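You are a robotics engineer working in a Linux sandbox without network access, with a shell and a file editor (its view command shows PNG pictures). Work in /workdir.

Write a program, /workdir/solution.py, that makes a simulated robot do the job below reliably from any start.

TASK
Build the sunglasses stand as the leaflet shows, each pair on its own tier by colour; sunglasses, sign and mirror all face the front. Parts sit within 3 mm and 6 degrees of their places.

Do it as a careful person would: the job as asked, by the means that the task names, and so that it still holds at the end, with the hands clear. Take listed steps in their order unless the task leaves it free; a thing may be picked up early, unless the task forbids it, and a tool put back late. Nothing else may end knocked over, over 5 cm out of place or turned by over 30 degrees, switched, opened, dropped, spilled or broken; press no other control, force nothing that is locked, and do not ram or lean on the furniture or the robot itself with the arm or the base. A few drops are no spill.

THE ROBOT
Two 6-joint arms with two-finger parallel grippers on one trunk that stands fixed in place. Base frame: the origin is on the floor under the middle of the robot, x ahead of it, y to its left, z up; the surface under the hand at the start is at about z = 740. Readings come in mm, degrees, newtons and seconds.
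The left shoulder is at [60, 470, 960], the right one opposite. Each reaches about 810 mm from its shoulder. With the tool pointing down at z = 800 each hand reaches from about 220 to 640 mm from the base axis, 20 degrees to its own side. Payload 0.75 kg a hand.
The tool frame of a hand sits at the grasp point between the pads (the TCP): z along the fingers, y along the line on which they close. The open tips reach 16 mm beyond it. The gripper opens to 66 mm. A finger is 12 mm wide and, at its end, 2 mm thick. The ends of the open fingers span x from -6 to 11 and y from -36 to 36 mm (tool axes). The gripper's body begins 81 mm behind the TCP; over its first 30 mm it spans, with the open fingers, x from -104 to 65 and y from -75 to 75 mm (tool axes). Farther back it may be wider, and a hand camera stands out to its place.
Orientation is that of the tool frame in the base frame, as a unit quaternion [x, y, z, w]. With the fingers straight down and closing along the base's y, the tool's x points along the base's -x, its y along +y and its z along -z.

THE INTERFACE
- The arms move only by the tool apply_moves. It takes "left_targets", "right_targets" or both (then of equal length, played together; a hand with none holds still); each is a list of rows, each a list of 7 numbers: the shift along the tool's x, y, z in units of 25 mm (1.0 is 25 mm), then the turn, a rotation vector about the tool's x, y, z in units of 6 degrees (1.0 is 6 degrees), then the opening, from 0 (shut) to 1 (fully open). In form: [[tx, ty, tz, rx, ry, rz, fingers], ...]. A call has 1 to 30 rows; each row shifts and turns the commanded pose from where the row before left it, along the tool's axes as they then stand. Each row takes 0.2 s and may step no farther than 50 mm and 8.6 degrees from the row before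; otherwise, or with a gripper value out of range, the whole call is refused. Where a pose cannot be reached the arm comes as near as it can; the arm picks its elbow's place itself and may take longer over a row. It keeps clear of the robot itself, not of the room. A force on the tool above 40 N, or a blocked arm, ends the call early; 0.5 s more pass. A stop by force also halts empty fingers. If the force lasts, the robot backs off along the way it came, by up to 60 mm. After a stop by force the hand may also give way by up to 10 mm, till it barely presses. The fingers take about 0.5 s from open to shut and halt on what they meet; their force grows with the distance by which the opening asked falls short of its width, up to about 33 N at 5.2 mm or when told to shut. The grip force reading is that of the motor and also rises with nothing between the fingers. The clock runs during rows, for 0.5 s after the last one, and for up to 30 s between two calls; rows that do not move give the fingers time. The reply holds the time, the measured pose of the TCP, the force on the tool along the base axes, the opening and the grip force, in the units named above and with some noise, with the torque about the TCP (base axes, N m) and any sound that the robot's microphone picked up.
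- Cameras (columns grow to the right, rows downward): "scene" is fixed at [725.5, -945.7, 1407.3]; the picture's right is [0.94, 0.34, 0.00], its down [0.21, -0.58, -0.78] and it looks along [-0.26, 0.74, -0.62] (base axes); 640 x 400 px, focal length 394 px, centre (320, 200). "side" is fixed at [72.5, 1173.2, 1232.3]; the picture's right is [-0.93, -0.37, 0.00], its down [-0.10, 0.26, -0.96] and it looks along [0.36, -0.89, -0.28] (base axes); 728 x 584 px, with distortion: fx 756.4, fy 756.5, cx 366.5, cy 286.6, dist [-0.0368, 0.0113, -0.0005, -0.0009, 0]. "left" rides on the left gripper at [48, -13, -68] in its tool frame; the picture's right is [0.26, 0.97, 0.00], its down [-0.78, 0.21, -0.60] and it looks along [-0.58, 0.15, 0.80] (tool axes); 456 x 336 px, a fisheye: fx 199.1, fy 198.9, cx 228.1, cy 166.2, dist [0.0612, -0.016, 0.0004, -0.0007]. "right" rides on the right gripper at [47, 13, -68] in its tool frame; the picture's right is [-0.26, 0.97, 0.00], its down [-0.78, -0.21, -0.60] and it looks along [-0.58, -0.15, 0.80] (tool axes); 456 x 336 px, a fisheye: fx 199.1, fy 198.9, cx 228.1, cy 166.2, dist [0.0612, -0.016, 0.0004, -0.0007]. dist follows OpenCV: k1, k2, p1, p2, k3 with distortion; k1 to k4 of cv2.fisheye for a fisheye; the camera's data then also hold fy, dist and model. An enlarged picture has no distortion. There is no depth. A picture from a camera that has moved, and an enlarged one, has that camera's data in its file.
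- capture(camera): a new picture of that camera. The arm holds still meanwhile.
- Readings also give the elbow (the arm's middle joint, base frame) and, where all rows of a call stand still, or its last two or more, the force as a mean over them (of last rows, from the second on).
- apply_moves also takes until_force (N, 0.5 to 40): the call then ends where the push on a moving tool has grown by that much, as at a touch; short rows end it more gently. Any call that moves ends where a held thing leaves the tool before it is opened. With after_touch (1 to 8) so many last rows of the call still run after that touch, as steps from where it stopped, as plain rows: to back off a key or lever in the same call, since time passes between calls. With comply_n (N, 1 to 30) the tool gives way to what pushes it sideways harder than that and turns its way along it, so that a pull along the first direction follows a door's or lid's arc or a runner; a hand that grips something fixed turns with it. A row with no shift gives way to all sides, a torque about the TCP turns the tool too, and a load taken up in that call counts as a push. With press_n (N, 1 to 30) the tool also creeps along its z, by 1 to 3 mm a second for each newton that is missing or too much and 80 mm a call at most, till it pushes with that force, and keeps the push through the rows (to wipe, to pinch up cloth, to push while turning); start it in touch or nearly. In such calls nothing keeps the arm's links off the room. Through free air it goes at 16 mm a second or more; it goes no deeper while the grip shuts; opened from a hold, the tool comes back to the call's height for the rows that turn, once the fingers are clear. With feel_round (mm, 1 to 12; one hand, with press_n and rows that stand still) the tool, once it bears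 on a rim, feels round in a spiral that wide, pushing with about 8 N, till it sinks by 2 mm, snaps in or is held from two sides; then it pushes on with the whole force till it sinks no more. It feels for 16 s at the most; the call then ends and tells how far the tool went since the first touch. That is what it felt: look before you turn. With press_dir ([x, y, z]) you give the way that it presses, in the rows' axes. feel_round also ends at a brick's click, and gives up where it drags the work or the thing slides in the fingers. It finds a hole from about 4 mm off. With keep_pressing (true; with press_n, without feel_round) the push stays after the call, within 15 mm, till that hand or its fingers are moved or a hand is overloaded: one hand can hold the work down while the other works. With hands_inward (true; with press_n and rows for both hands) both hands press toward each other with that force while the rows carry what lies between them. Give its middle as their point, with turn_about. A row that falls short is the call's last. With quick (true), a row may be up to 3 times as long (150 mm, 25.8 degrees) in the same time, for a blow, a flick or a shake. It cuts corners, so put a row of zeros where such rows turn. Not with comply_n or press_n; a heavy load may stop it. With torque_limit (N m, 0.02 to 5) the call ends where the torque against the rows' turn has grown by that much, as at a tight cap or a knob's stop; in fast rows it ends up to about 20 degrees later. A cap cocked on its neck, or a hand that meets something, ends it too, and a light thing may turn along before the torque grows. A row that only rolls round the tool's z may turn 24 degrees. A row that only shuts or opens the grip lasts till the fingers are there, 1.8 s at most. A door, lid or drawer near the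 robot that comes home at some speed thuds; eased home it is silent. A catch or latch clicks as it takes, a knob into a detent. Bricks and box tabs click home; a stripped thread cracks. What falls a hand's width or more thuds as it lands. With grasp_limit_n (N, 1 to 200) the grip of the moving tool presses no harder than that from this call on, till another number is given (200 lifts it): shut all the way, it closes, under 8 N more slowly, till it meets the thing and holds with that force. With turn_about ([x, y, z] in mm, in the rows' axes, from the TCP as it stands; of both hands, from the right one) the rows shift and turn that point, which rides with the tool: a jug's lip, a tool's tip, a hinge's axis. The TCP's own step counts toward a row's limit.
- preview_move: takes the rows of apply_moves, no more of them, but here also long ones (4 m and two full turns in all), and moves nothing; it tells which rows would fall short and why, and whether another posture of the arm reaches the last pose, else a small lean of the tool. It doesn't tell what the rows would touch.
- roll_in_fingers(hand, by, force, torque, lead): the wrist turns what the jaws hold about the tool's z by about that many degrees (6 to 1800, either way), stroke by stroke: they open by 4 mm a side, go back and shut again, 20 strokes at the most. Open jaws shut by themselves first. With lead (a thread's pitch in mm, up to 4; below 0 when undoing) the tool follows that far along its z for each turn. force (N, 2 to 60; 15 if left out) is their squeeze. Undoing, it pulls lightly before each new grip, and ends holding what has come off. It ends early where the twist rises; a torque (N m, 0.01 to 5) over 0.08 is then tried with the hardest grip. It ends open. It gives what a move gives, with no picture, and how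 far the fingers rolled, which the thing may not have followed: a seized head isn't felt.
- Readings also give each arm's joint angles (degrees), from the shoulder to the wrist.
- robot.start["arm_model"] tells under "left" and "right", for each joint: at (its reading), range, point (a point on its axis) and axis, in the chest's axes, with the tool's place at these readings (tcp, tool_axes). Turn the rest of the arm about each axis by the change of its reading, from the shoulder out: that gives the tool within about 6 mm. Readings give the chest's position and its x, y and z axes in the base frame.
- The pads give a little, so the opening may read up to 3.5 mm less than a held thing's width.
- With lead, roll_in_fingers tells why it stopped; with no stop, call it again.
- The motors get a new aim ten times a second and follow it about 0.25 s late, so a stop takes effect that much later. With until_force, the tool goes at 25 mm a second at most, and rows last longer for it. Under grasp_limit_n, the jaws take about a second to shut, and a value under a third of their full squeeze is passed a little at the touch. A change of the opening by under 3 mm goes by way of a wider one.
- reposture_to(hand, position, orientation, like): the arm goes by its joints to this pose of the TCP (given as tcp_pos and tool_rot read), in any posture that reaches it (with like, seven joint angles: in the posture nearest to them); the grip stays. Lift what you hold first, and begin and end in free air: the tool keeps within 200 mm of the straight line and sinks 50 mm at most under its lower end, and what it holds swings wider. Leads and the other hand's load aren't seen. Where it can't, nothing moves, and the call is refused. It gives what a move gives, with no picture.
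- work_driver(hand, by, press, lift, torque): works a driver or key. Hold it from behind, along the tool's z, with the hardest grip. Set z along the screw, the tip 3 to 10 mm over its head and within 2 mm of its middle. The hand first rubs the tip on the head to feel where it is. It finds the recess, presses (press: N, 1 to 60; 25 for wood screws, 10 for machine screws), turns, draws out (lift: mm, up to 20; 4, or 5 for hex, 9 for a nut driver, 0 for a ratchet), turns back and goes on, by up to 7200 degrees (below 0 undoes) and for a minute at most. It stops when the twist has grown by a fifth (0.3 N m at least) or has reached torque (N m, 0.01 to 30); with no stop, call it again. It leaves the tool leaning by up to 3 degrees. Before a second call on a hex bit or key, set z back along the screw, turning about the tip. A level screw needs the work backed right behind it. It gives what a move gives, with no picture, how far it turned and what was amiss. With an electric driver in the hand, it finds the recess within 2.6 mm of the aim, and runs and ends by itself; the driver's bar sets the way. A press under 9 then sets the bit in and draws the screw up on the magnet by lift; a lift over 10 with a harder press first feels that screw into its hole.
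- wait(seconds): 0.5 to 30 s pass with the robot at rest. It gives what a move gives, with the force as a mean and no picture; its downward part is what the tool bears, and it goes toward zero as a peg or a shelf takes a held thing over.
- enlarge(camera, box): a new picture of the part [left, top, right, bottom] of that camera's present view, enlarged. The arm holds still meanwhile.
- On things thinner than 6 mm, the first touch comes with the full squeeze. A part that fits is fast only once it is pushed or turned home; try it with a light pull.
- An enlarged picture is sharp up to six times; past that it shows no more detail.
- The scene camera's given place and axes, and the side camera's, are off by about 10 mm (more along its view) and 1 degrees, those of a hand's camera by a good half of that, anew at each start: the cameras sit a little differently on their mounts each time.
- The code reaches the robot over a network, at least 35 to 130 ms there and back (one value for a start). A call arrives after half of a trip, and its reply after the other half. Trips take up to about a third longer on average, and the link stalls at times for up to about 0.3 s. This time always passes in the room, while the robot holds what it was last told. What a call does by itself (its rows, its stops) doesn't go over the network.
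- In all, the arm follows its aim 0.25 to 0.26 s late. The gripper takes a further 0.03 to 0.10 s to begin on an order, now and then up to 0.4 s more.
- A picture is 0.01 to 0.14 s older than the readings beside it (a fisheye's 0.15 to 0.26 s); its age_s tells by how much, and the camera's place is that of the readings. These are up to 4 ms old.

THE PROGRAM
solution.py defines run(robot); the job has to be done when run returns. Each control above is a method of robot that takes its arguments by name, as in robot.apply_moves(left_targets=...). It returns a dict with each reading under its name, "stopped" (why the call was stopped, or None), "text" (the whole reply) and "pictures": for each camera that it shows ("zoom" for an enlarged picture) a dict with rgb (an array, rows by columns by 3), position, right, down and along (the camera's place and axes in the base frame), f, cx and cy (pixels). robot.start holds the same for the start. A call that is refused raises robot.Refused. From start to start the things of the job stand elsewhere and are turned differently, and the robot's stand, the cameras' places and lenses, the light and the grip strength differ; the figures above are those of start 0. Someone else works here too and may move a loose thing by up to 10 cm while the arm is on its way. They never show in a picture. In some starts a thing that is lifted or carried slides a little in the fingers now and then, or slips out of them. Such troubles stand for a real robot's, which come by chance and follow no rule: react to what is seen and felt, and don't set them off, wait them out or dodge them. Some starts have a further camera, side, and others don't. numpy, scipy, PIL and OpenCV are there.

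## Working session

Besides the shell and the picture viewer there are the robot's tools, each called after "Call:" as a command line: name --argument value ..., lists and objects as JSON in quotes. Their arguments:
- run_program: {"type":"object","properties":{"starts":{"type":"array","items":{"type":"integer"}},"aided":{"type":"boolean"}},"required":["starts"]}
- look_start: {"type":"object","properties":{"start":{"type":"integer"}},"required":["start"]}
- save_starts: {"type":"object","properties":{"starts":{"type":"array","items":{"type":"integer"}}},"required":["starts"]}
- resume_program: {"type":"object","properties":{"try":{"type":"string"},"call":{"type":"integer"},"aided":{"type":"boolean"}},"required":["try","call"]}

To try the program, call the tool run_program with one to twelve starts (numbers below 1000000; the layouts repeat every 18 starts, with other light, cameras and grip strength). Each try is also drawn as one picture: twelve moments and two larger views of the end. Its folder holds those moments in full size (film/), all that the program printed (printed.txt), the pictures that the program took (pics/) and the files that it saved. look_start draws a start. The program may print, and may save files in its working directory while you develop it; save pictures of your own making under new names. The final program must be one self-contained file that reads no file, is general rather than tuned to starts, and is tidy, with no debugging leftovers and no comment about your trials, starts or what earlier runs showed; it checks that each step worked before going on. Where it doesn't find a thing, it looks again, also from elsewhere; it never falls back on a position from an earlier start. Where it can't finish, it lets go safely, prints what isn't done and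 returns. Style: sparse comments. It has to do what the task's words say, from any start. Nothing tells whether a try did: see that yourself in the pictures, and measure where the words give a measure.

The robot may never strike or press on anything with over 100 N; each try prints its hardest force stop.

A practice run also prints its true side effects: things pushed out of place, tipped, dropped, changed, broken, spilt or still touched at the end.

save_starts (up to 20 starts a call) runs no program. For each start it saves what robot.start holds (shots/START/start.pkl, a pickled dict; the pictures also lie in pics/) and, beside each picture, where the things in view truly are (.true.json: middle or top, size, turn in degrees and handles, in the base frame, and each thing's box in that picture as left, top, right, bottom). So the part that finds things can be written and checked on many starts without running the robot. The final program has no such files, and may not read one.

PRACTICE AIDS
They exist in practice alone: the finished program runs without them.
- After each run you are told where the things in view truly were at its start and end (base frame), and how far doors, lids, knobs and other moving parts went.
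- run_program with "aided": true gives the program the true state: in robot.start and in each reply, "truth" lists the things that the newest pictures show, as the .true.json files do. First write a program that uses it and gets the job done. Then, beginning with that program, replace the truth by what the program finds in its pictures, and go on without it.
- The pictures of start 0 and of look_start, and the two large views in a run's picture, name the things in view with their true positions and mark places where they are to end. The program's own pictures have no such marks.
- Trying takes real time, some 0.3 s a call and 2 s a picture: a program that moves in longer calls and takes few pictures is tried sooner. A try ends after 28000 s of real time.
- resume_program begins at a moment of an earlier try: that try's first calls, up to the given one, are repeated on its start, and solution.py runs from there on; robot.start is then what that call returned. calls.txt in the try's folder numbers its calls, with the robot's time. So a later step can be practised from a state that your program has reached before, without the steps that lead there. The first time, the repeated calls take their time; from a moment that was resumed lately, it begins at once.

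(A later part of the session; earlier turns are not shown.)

```bash
cd /workdir && ls runs/048_start285 runs/048_start285/film; tail -70 runs/048_start285/calls.txt | cut -c1-160; ls dev src
```

```text
runs/048_start285:
calls.txt
film
film.png
pics
printed.txt
solution.py

runs/048_start285/film:
00_0s.png
01_38s.png
02_83s.png
03_107s.png
04_164s.png
05_239s.png
06_332s.png
07_462s.png
08_645s.png
09_754s.png
10_885s.png
11_1037s.png
560 881.2 s apply_moves
561 881.3 s enlarge
562 882.4 s apply_moves
563 883.7 s apply_moves
564 885.5 s apply_moves
565 885.6 s enlarge
566 891.6 s apply_moves
567 891.7 s enlarge
568 894.1 s apply_moves
569 895.3 s apply_moves
570 895.4 s enlarge
571 896.8 s apply_moves
572 898.1 s apply_moves
573 899.5 s apply_moves
574 902.5 s apply_moves
575 903.8 s apply_moves
576 905.4 s apply_moves
577 905.5 s enlarge
578 907.5 s apply_moves
579 912.0 s apply_moves
580 916.5 s apply_moves
581 916.6 s enlarge
582 918.4 s apply_moves
583 919.7 s apply_moves
584 919.8 s enlarge
585 920.9 s apply_moves
586 922.2 s apply_moves
587 924.0 s apply_moves
588 924.1 s enlarge
589 928.3 s apply_moves
590 928.4 s enlarge
591 930.4 s apply_moves
592 931.6 s apply_moves
593 931.8 s enlarge
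594 936.7 s apply_moves
595 938.0 s apply_moves
596 939.2 s apply_moves
597 941.2 s apply_moves
598 946.1 s apply_moves
599 947.7 s apply_moves
600 950.8 s apply_moves
601 953.4 s apply_moves
602 954.6 s apply_moves
603 956.0 s apply_moves
604 956.2 s enlarge
605 957.9 s apply_moves
606 962.0 s apply_moves
607 966.0 s apply_moves
608 966.1 s enlarge
609 970.5 s apply_moves
610 974.4 s apply_moves
611 974.5 s enlarge
612 978.7 s apply_moves
613 985.0 s apply_moves
614 985.1 s enlarge
615 991.7 s apply_moves
616 997.9 s apply_moves
617 998.0 s enlarge
618 1004.6 s apply_moves
619 1011.2 s apply_moves
620 1012.0 s apply_moves
621 1012.1 s enlarge
622 1019.2 s apply_moves
623 1020.0 s apply_moves
624 1026.6 s apply_moves
625 1027.5 s apply_moves
626 1027.6 s enlarge
627 1029.2 s apply_moves
628 1035.8 s apply_moves
629 1036.6 s apply_moves
dev:
P.pkl
__pycache__
ba.py
bb.py
build.py
cap.py
chk.py
dv.py
ed.py
ends.py
extra.pkl
extra.py
fake.py
fk.sh
forced.py
geo.py
gl.py
ident.py
inh.py
lg.sh
mo.py
mont.py
mosaic.py
off.py
ov.py
ov2.py
ov3.py
ov4.py
p1.py
p2.py
p3.py
p4.py
par.py
pm.py
r.sh
rep.py
res.py
res.txt
rev.py
rev2.py
smoke.py
solution_032.py
solution_048.py
stub.py
sum.sh
t1.pkl
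t1.py
t2.py
t20.py
t21.py
t22.py
t3.pkl
t3.py
t4.py
t5.py
t6.py
ten.py
top.py
tp.py
tq.py
tries.py
tt.py
u1.py
u10.py
u2.py
u3.py
u4.py
u5.py
u6.py
u6b.py
u7.py
u8.py
u9.py
use.sh
vis.py
w1.py
w10.py
w11.py
w12.py
w13.py
w2.py
w3.py
w4.py
w5.py
w6.py
w7.py
w8.py
w9.py
why.py
x1.py
x2.py
x3.py
x4.py
x5.py
x6.py
x7.py

src:
__pycache__
a_geo.py
b_shape.py
c_parts.py
d_vision.py
dbg.py
e_arm.py
f_world.py
g_plan.py
h_cell.py
i_hands.py
i_join.py
j_job.py
```

```bash
cd /workdir && cat > dev/last.py <<'EOF'
import sys, glob, cv2, numpy as np
run, n0, n1 = sys.argv[1], int(sys.argv[2]), int(sys.argv[3])
fs = sorted(glob.glob(f'runs/{run}/pics/*.png'), key=lambda f: int(f.split('/')[-1].split('_')[0]))
fs = [f for f in fs if n0 <= int(f.split('/')[-1].split('_')[0]) <= n1]
print(len(fs))
T = []
for f in fs[:40]:
    im = cv2.imread(f); im = cv2.resize(im, (250, 190))
    cv2.putText(im, f.split('/')[-1][:-4], (3, 14), 0, 0.5, (0, 255, 255), 1)
    T.append(im)
while len(T) % 8: T.append(np.zeros_like(T[0]))
cv2.imwrite(sys.argv[4], np.vstack([np.hstack(T[i:i+8]) for i in range(0, len(T), 8)]))
EOF
python dev/last.py 048_start285 470 700 v/a.jpg; python dev/last.py 048_start288 580 800 v/b.jpg; grep -n "^def \|^class " src/j_job.py
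```

```text
55
54
9:def stand_at(T):
16:def track_between(start, end):
21:def ferrying(site):
26:def detours(kind, placing, ferry, restage):
38:class Job(Joiner):
439:def run(robot):
```

View /workdir/v/a.jpg

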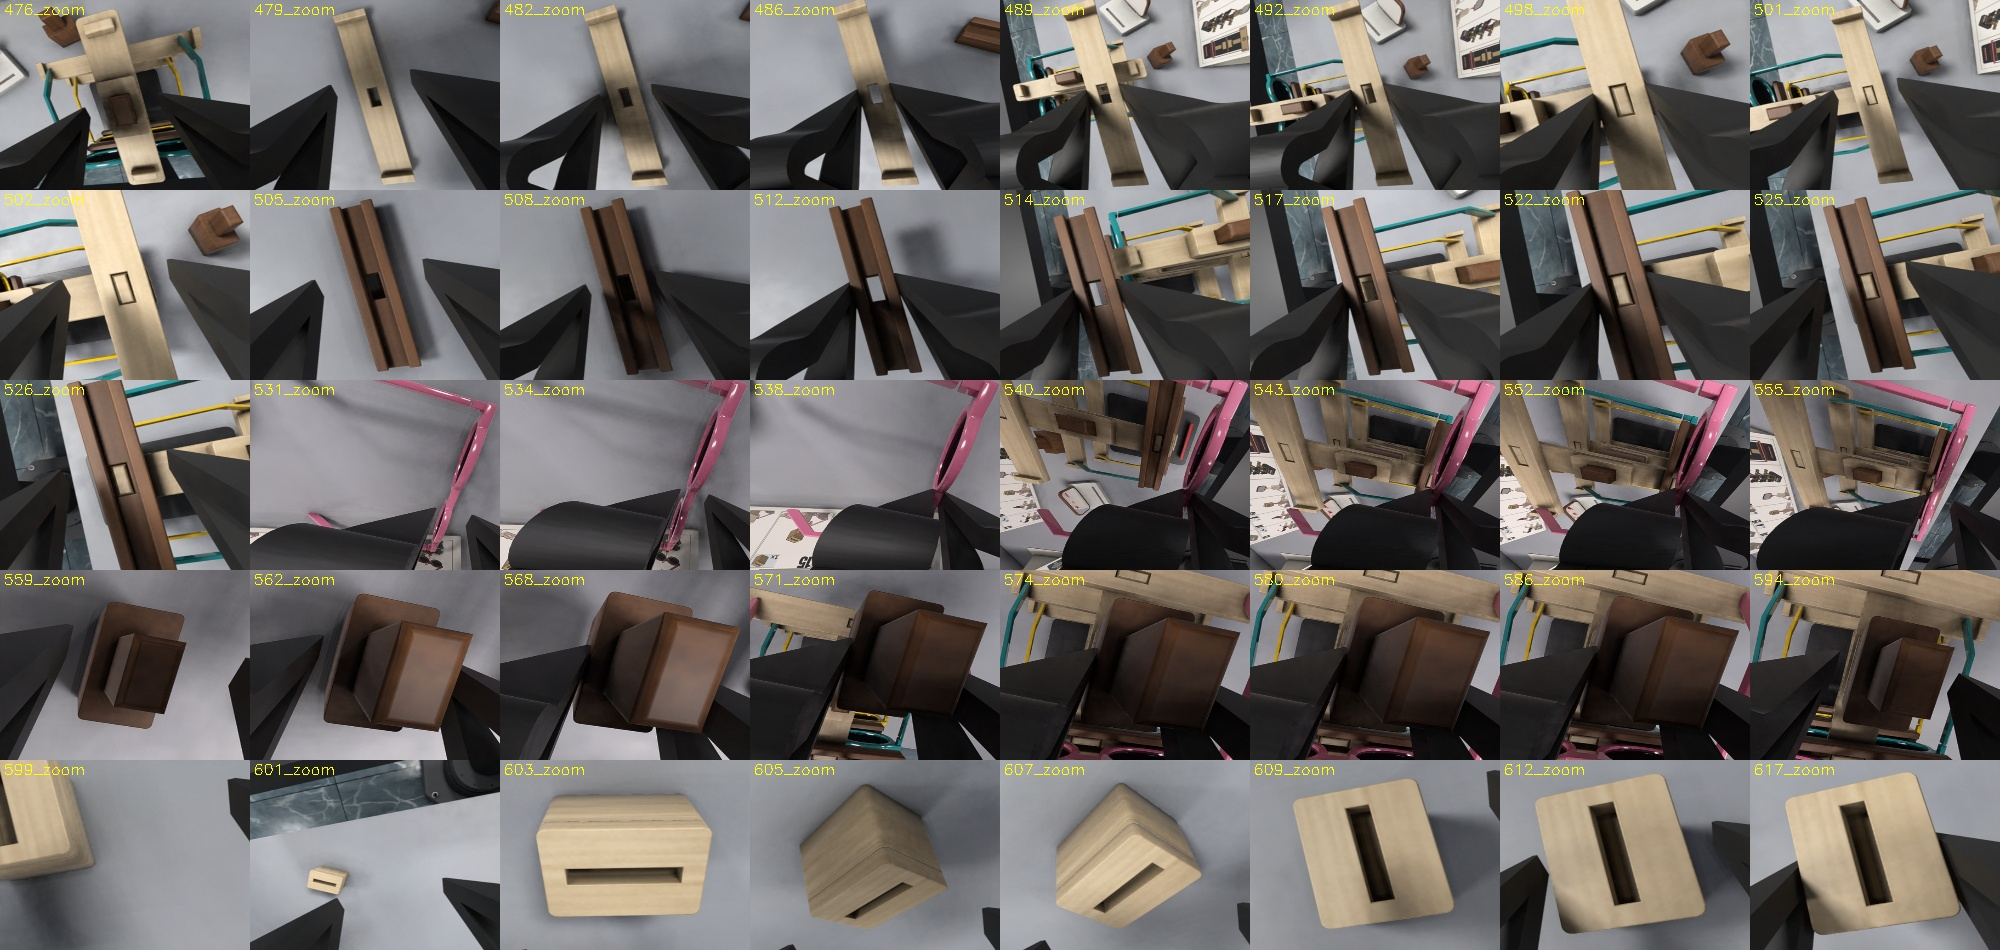

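View /workdir/v/b.jpg

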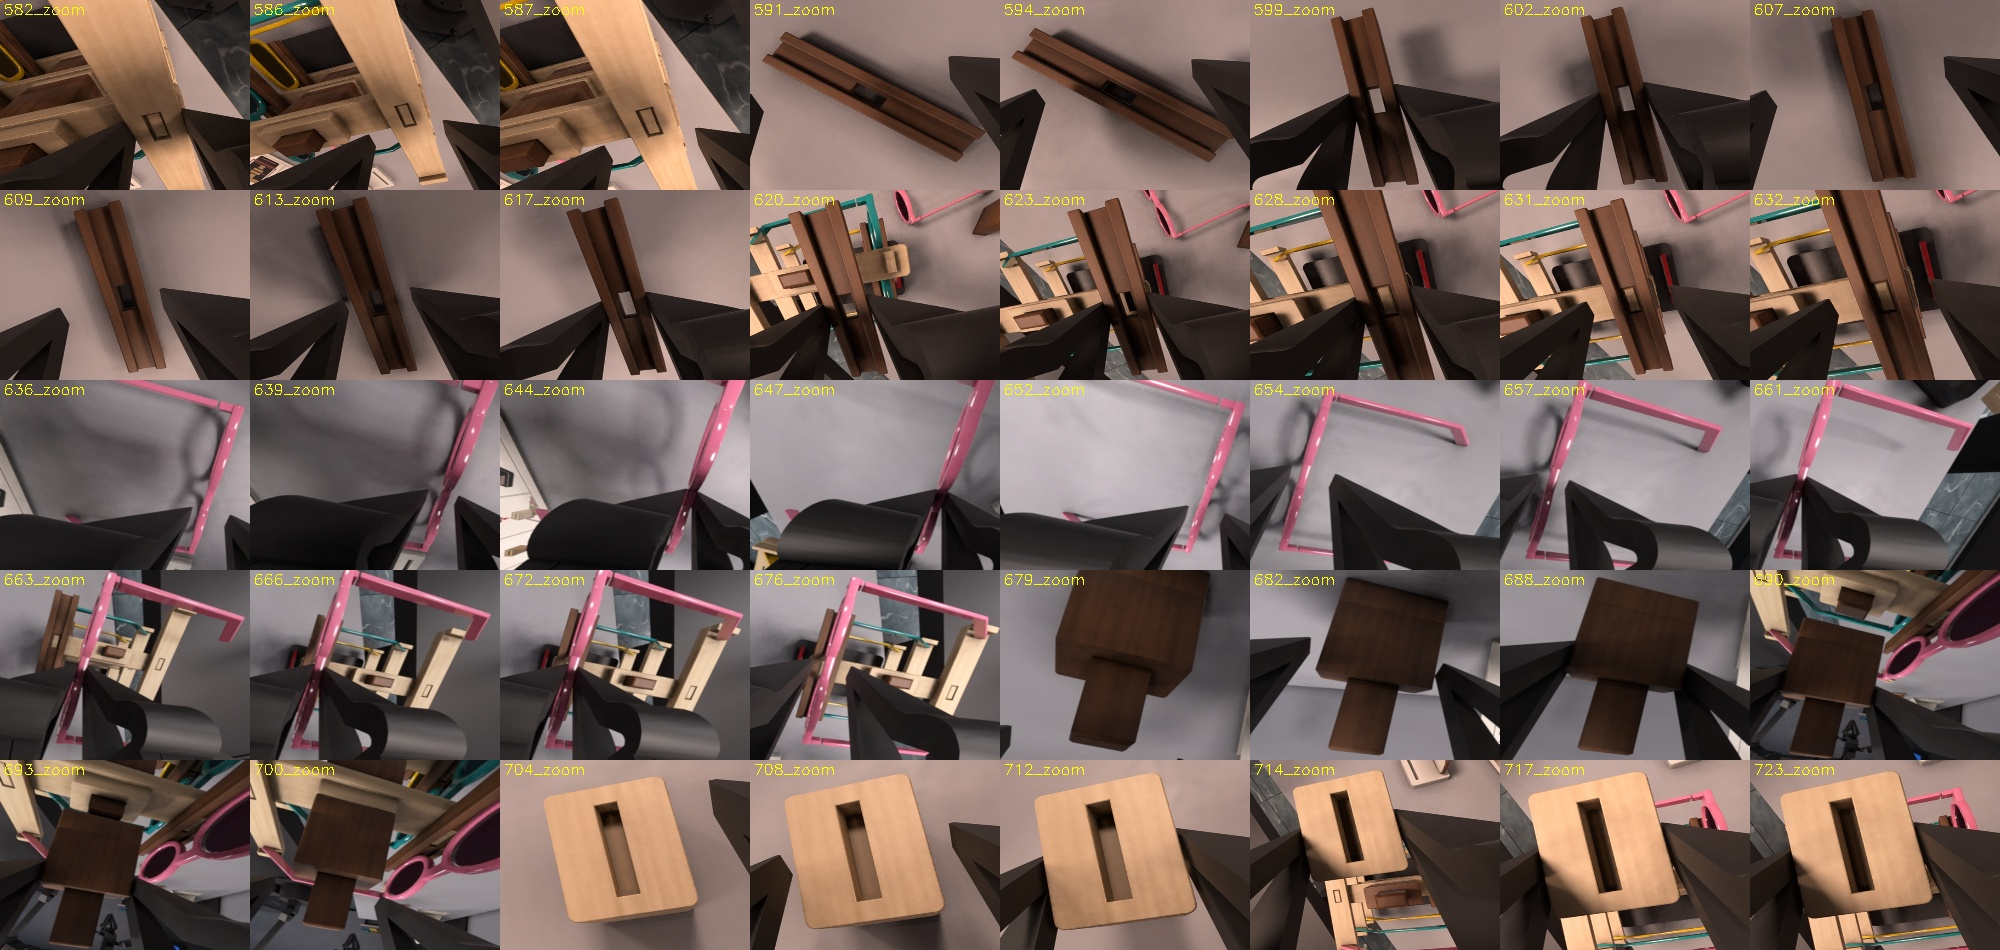

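```bash
cd /workdir && sed -n 330,445p src/j_job.py; cat > dev/red.py <<'EOF'
import sys, glob, cv2, numpy as np
run = sys.argv[1]
fs = sorted(glob.glob(f'runs/{run}/pics/*.png'), key=lambda f: int(f.split('/')[-1].split('_')[0]))
S = []
for f in fs:
    im = cv2.imread(f).astype(int)
    b, g, r = im[..., 0], im[..., 1], im[..., 2]
    m = (r > 70) & (g < 0.36 * r) & (b < 0.42 * r)
    S.append((m.mean(), f))
top = sorted(sorted(S, reverse=True)[:24], key=lambda t: int(t[1].split('/')[-1].split('_')[0]))
T = []
for s, f in top:
    im = cv2.resize(cv2.imread(f), (330, 250))
    cv2.putText(im, f.split('/')[-1][:-4], (3, 14), 0, 0.5, (0, 255, 255), 1)
    T.append(im)
cv2.imwrite(sys.argv[2], np.vstack([np.hstack(T[i:i+6]) for i in range(0, len(T), 6)]))
EOF
python dev/red.py 048_start285 v/a.jpg; python dev/red.py 048_start288 v/b.jpg
```

```text
            if not (seen and seated(part, 5, 3)):
                faults.append("the %s do not lie right" % part.kind)
        return ", ".join(faults)

    def put_away(self, arm):
        """Lets go of the held part just over a free spot, and upright if the grip allows."""
        part, obstacles = arm.held, self.obstacles(more=self.reserved())
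        rest, _ = nearest_rest(part.kind, pose(R=pointing(0, 0)) @ part.T)
        level = inv(part.T if GRIPS[part.kind].upright[arm.grip] else part.T @ inv(rest))[:3, :3]
        T = pose(RNG.uniform((300, -660, TABLE), (640, 500, TABLE), (2000, 3)),
                 spin(2, RNG.uniform(0, 360, 2000)) @ level)
        lowest = app(T[0], self.hand(arm)[:, :3])[:, 2] - self.hand(arm)[:, 3]
        T = raised(T, TABLE - lowest.min() + (8 if part.unseen else 4))
        q, ease = reachable(arm, raised(T, np.array([[0], [60]])))
        T, q = T[ease.min(0) > 8], q[0, ease.min(0) > 8]
        ground = app(T @ part.T, part.shape.edges[::len(part.shape.edges) // 60, :3]) * [1, 1, 0] + (TABLE + 5) * Z
        room = np.min([obstacles.distance(ground, table=False), self.within(ground),
                       obstacles.clearance(arm, q, self.hand(arm), False)], 0)
        T = T[(0.02 * norm((T - arm.tool())[:, :2, 3], axis=1) - room).argmin()]
        dbg.log("PUTAWAY", part.kind, (T @ part.T)[:3, 3], room.max())  #D
        self.travel(arm, arm.joints(raised(T, 60)))
        self.reach(arm, T, 0.3)
        self.forget(part)
        arm.jaws(min(arm.width + 30, OPEN))
        self.lift(arm, 80)

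    def look_again(self, arm):
        """Tells whether the held part shows against another background."""
        self.travel(arm, arm.home)
        arm.held.unseen = not (self.find_in_hand(arm) or arm.held in self.watch(arm, arm.held))
        return not arm.held.unseen

    def recover(self):
        """After a mishap: finds out what the hands hold, lifts them clear and looks for what is missing."""
        for arm in self.arms:
            if arm.held:
                arm.jaws(0)
                if arm.width < 1:
                    self.forget(arm.held)
            if self.obstacles().clearance(arm, arm.q[None], self.hand(arm))[0] < 25:
                self.back_off(arm)
            if arm.held and (self.setbacks == 5 or arm.held.unseen and not self.look_again(arm)):
                self.put_away(arm)
        if self.astray:
            self.find_stand()
            self.astray, self.site = False, self.stand[0].T
            if len(self.stand) == 1:
                self.stand.pop().built = False
        if self.setbacks == 3 and (arm := self.holding()):
            self.park(arm)

    def back_off(self, arm):
        """Draws the hand away by the clearer way: straight up or, if it is empty, along the fingers."""
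        def gap(away):
            q = arm.joints(away(arm.tool(), np.array([8, 16, 28, 45])))
            return self.obstacles().clearance(arm, q, self.hand(arm)).sum()
        away = raised if arm.held else max(raised, behind, key=gap)
        self.reach(arm, away(arm.tool(), 45), 0.3, partly=True)

    def advance(self):
        """Takes the next step of the leaflet."""
        if not self.stand:
            if not self.drawn & set(SLOTS):
                self.turn_holder()
            return self.lay_plinth()
        for _ in range(8):
            if any(arm.held for arm in self.arms) or not (parts := self.cut_off()):
                break
            self.set_aside(parts)
        self.add_part(*STEPS[len(self.stand)])

    def build(self):
        """Works through the job, recovering from setbacks; tells why it gave up, if it did."""
        furthest = 0
        while self.setbacks < 9:
            try:
                if self.setbacks:
                    self.recover()
                if not self.bounds:
                    self.survey()
                    dbg.save(self, "survey")  #D
                    dbg.checkpoint(self, "start")  #D
                self.find_missing()
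                if lacking := [kind for kind in PINCHES if self.missing(kind)]:
                    return "not found: " + ", ".join(lacking)
                if len(self.stand) == len(STEPS):
                    dbg.checkpoint(self, "review")  #D
                    return self.review()
                self.advance()
                if len(self.stand) > furthest:
                    furthest, self.setbacks = len(self.stand), 0
            except self.mishaps as trouble:
                dbg.log("TROUBLE", trouble, "" if isinstance(trouble, Trouble) else dbg.trace())  #D
                self.setbacks, reason = self.setbacks + 1, str(trouble)
                print("Setback:", reason)
        return reason

    def withdraw(self):
        for arm in self.arms:
            try:
                if arm.held:
                    self.put_away(arm)
                if self.obstacles().clearance(arm, arm.q[None], self.hand(arm))[0] < 25:
                    self.back_off(arm)
                self.travel(arm, arm.home, False)
            except self.mishaps as trouble:
                print("While withdrawing:", trouble)


def run(robot):
    robot = dbg.Counted(robot)  #D
    job = Job(robot)
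    reason = job.build()
    job.withdraw()
    dbg.save(job)  #D
    if reason:
```

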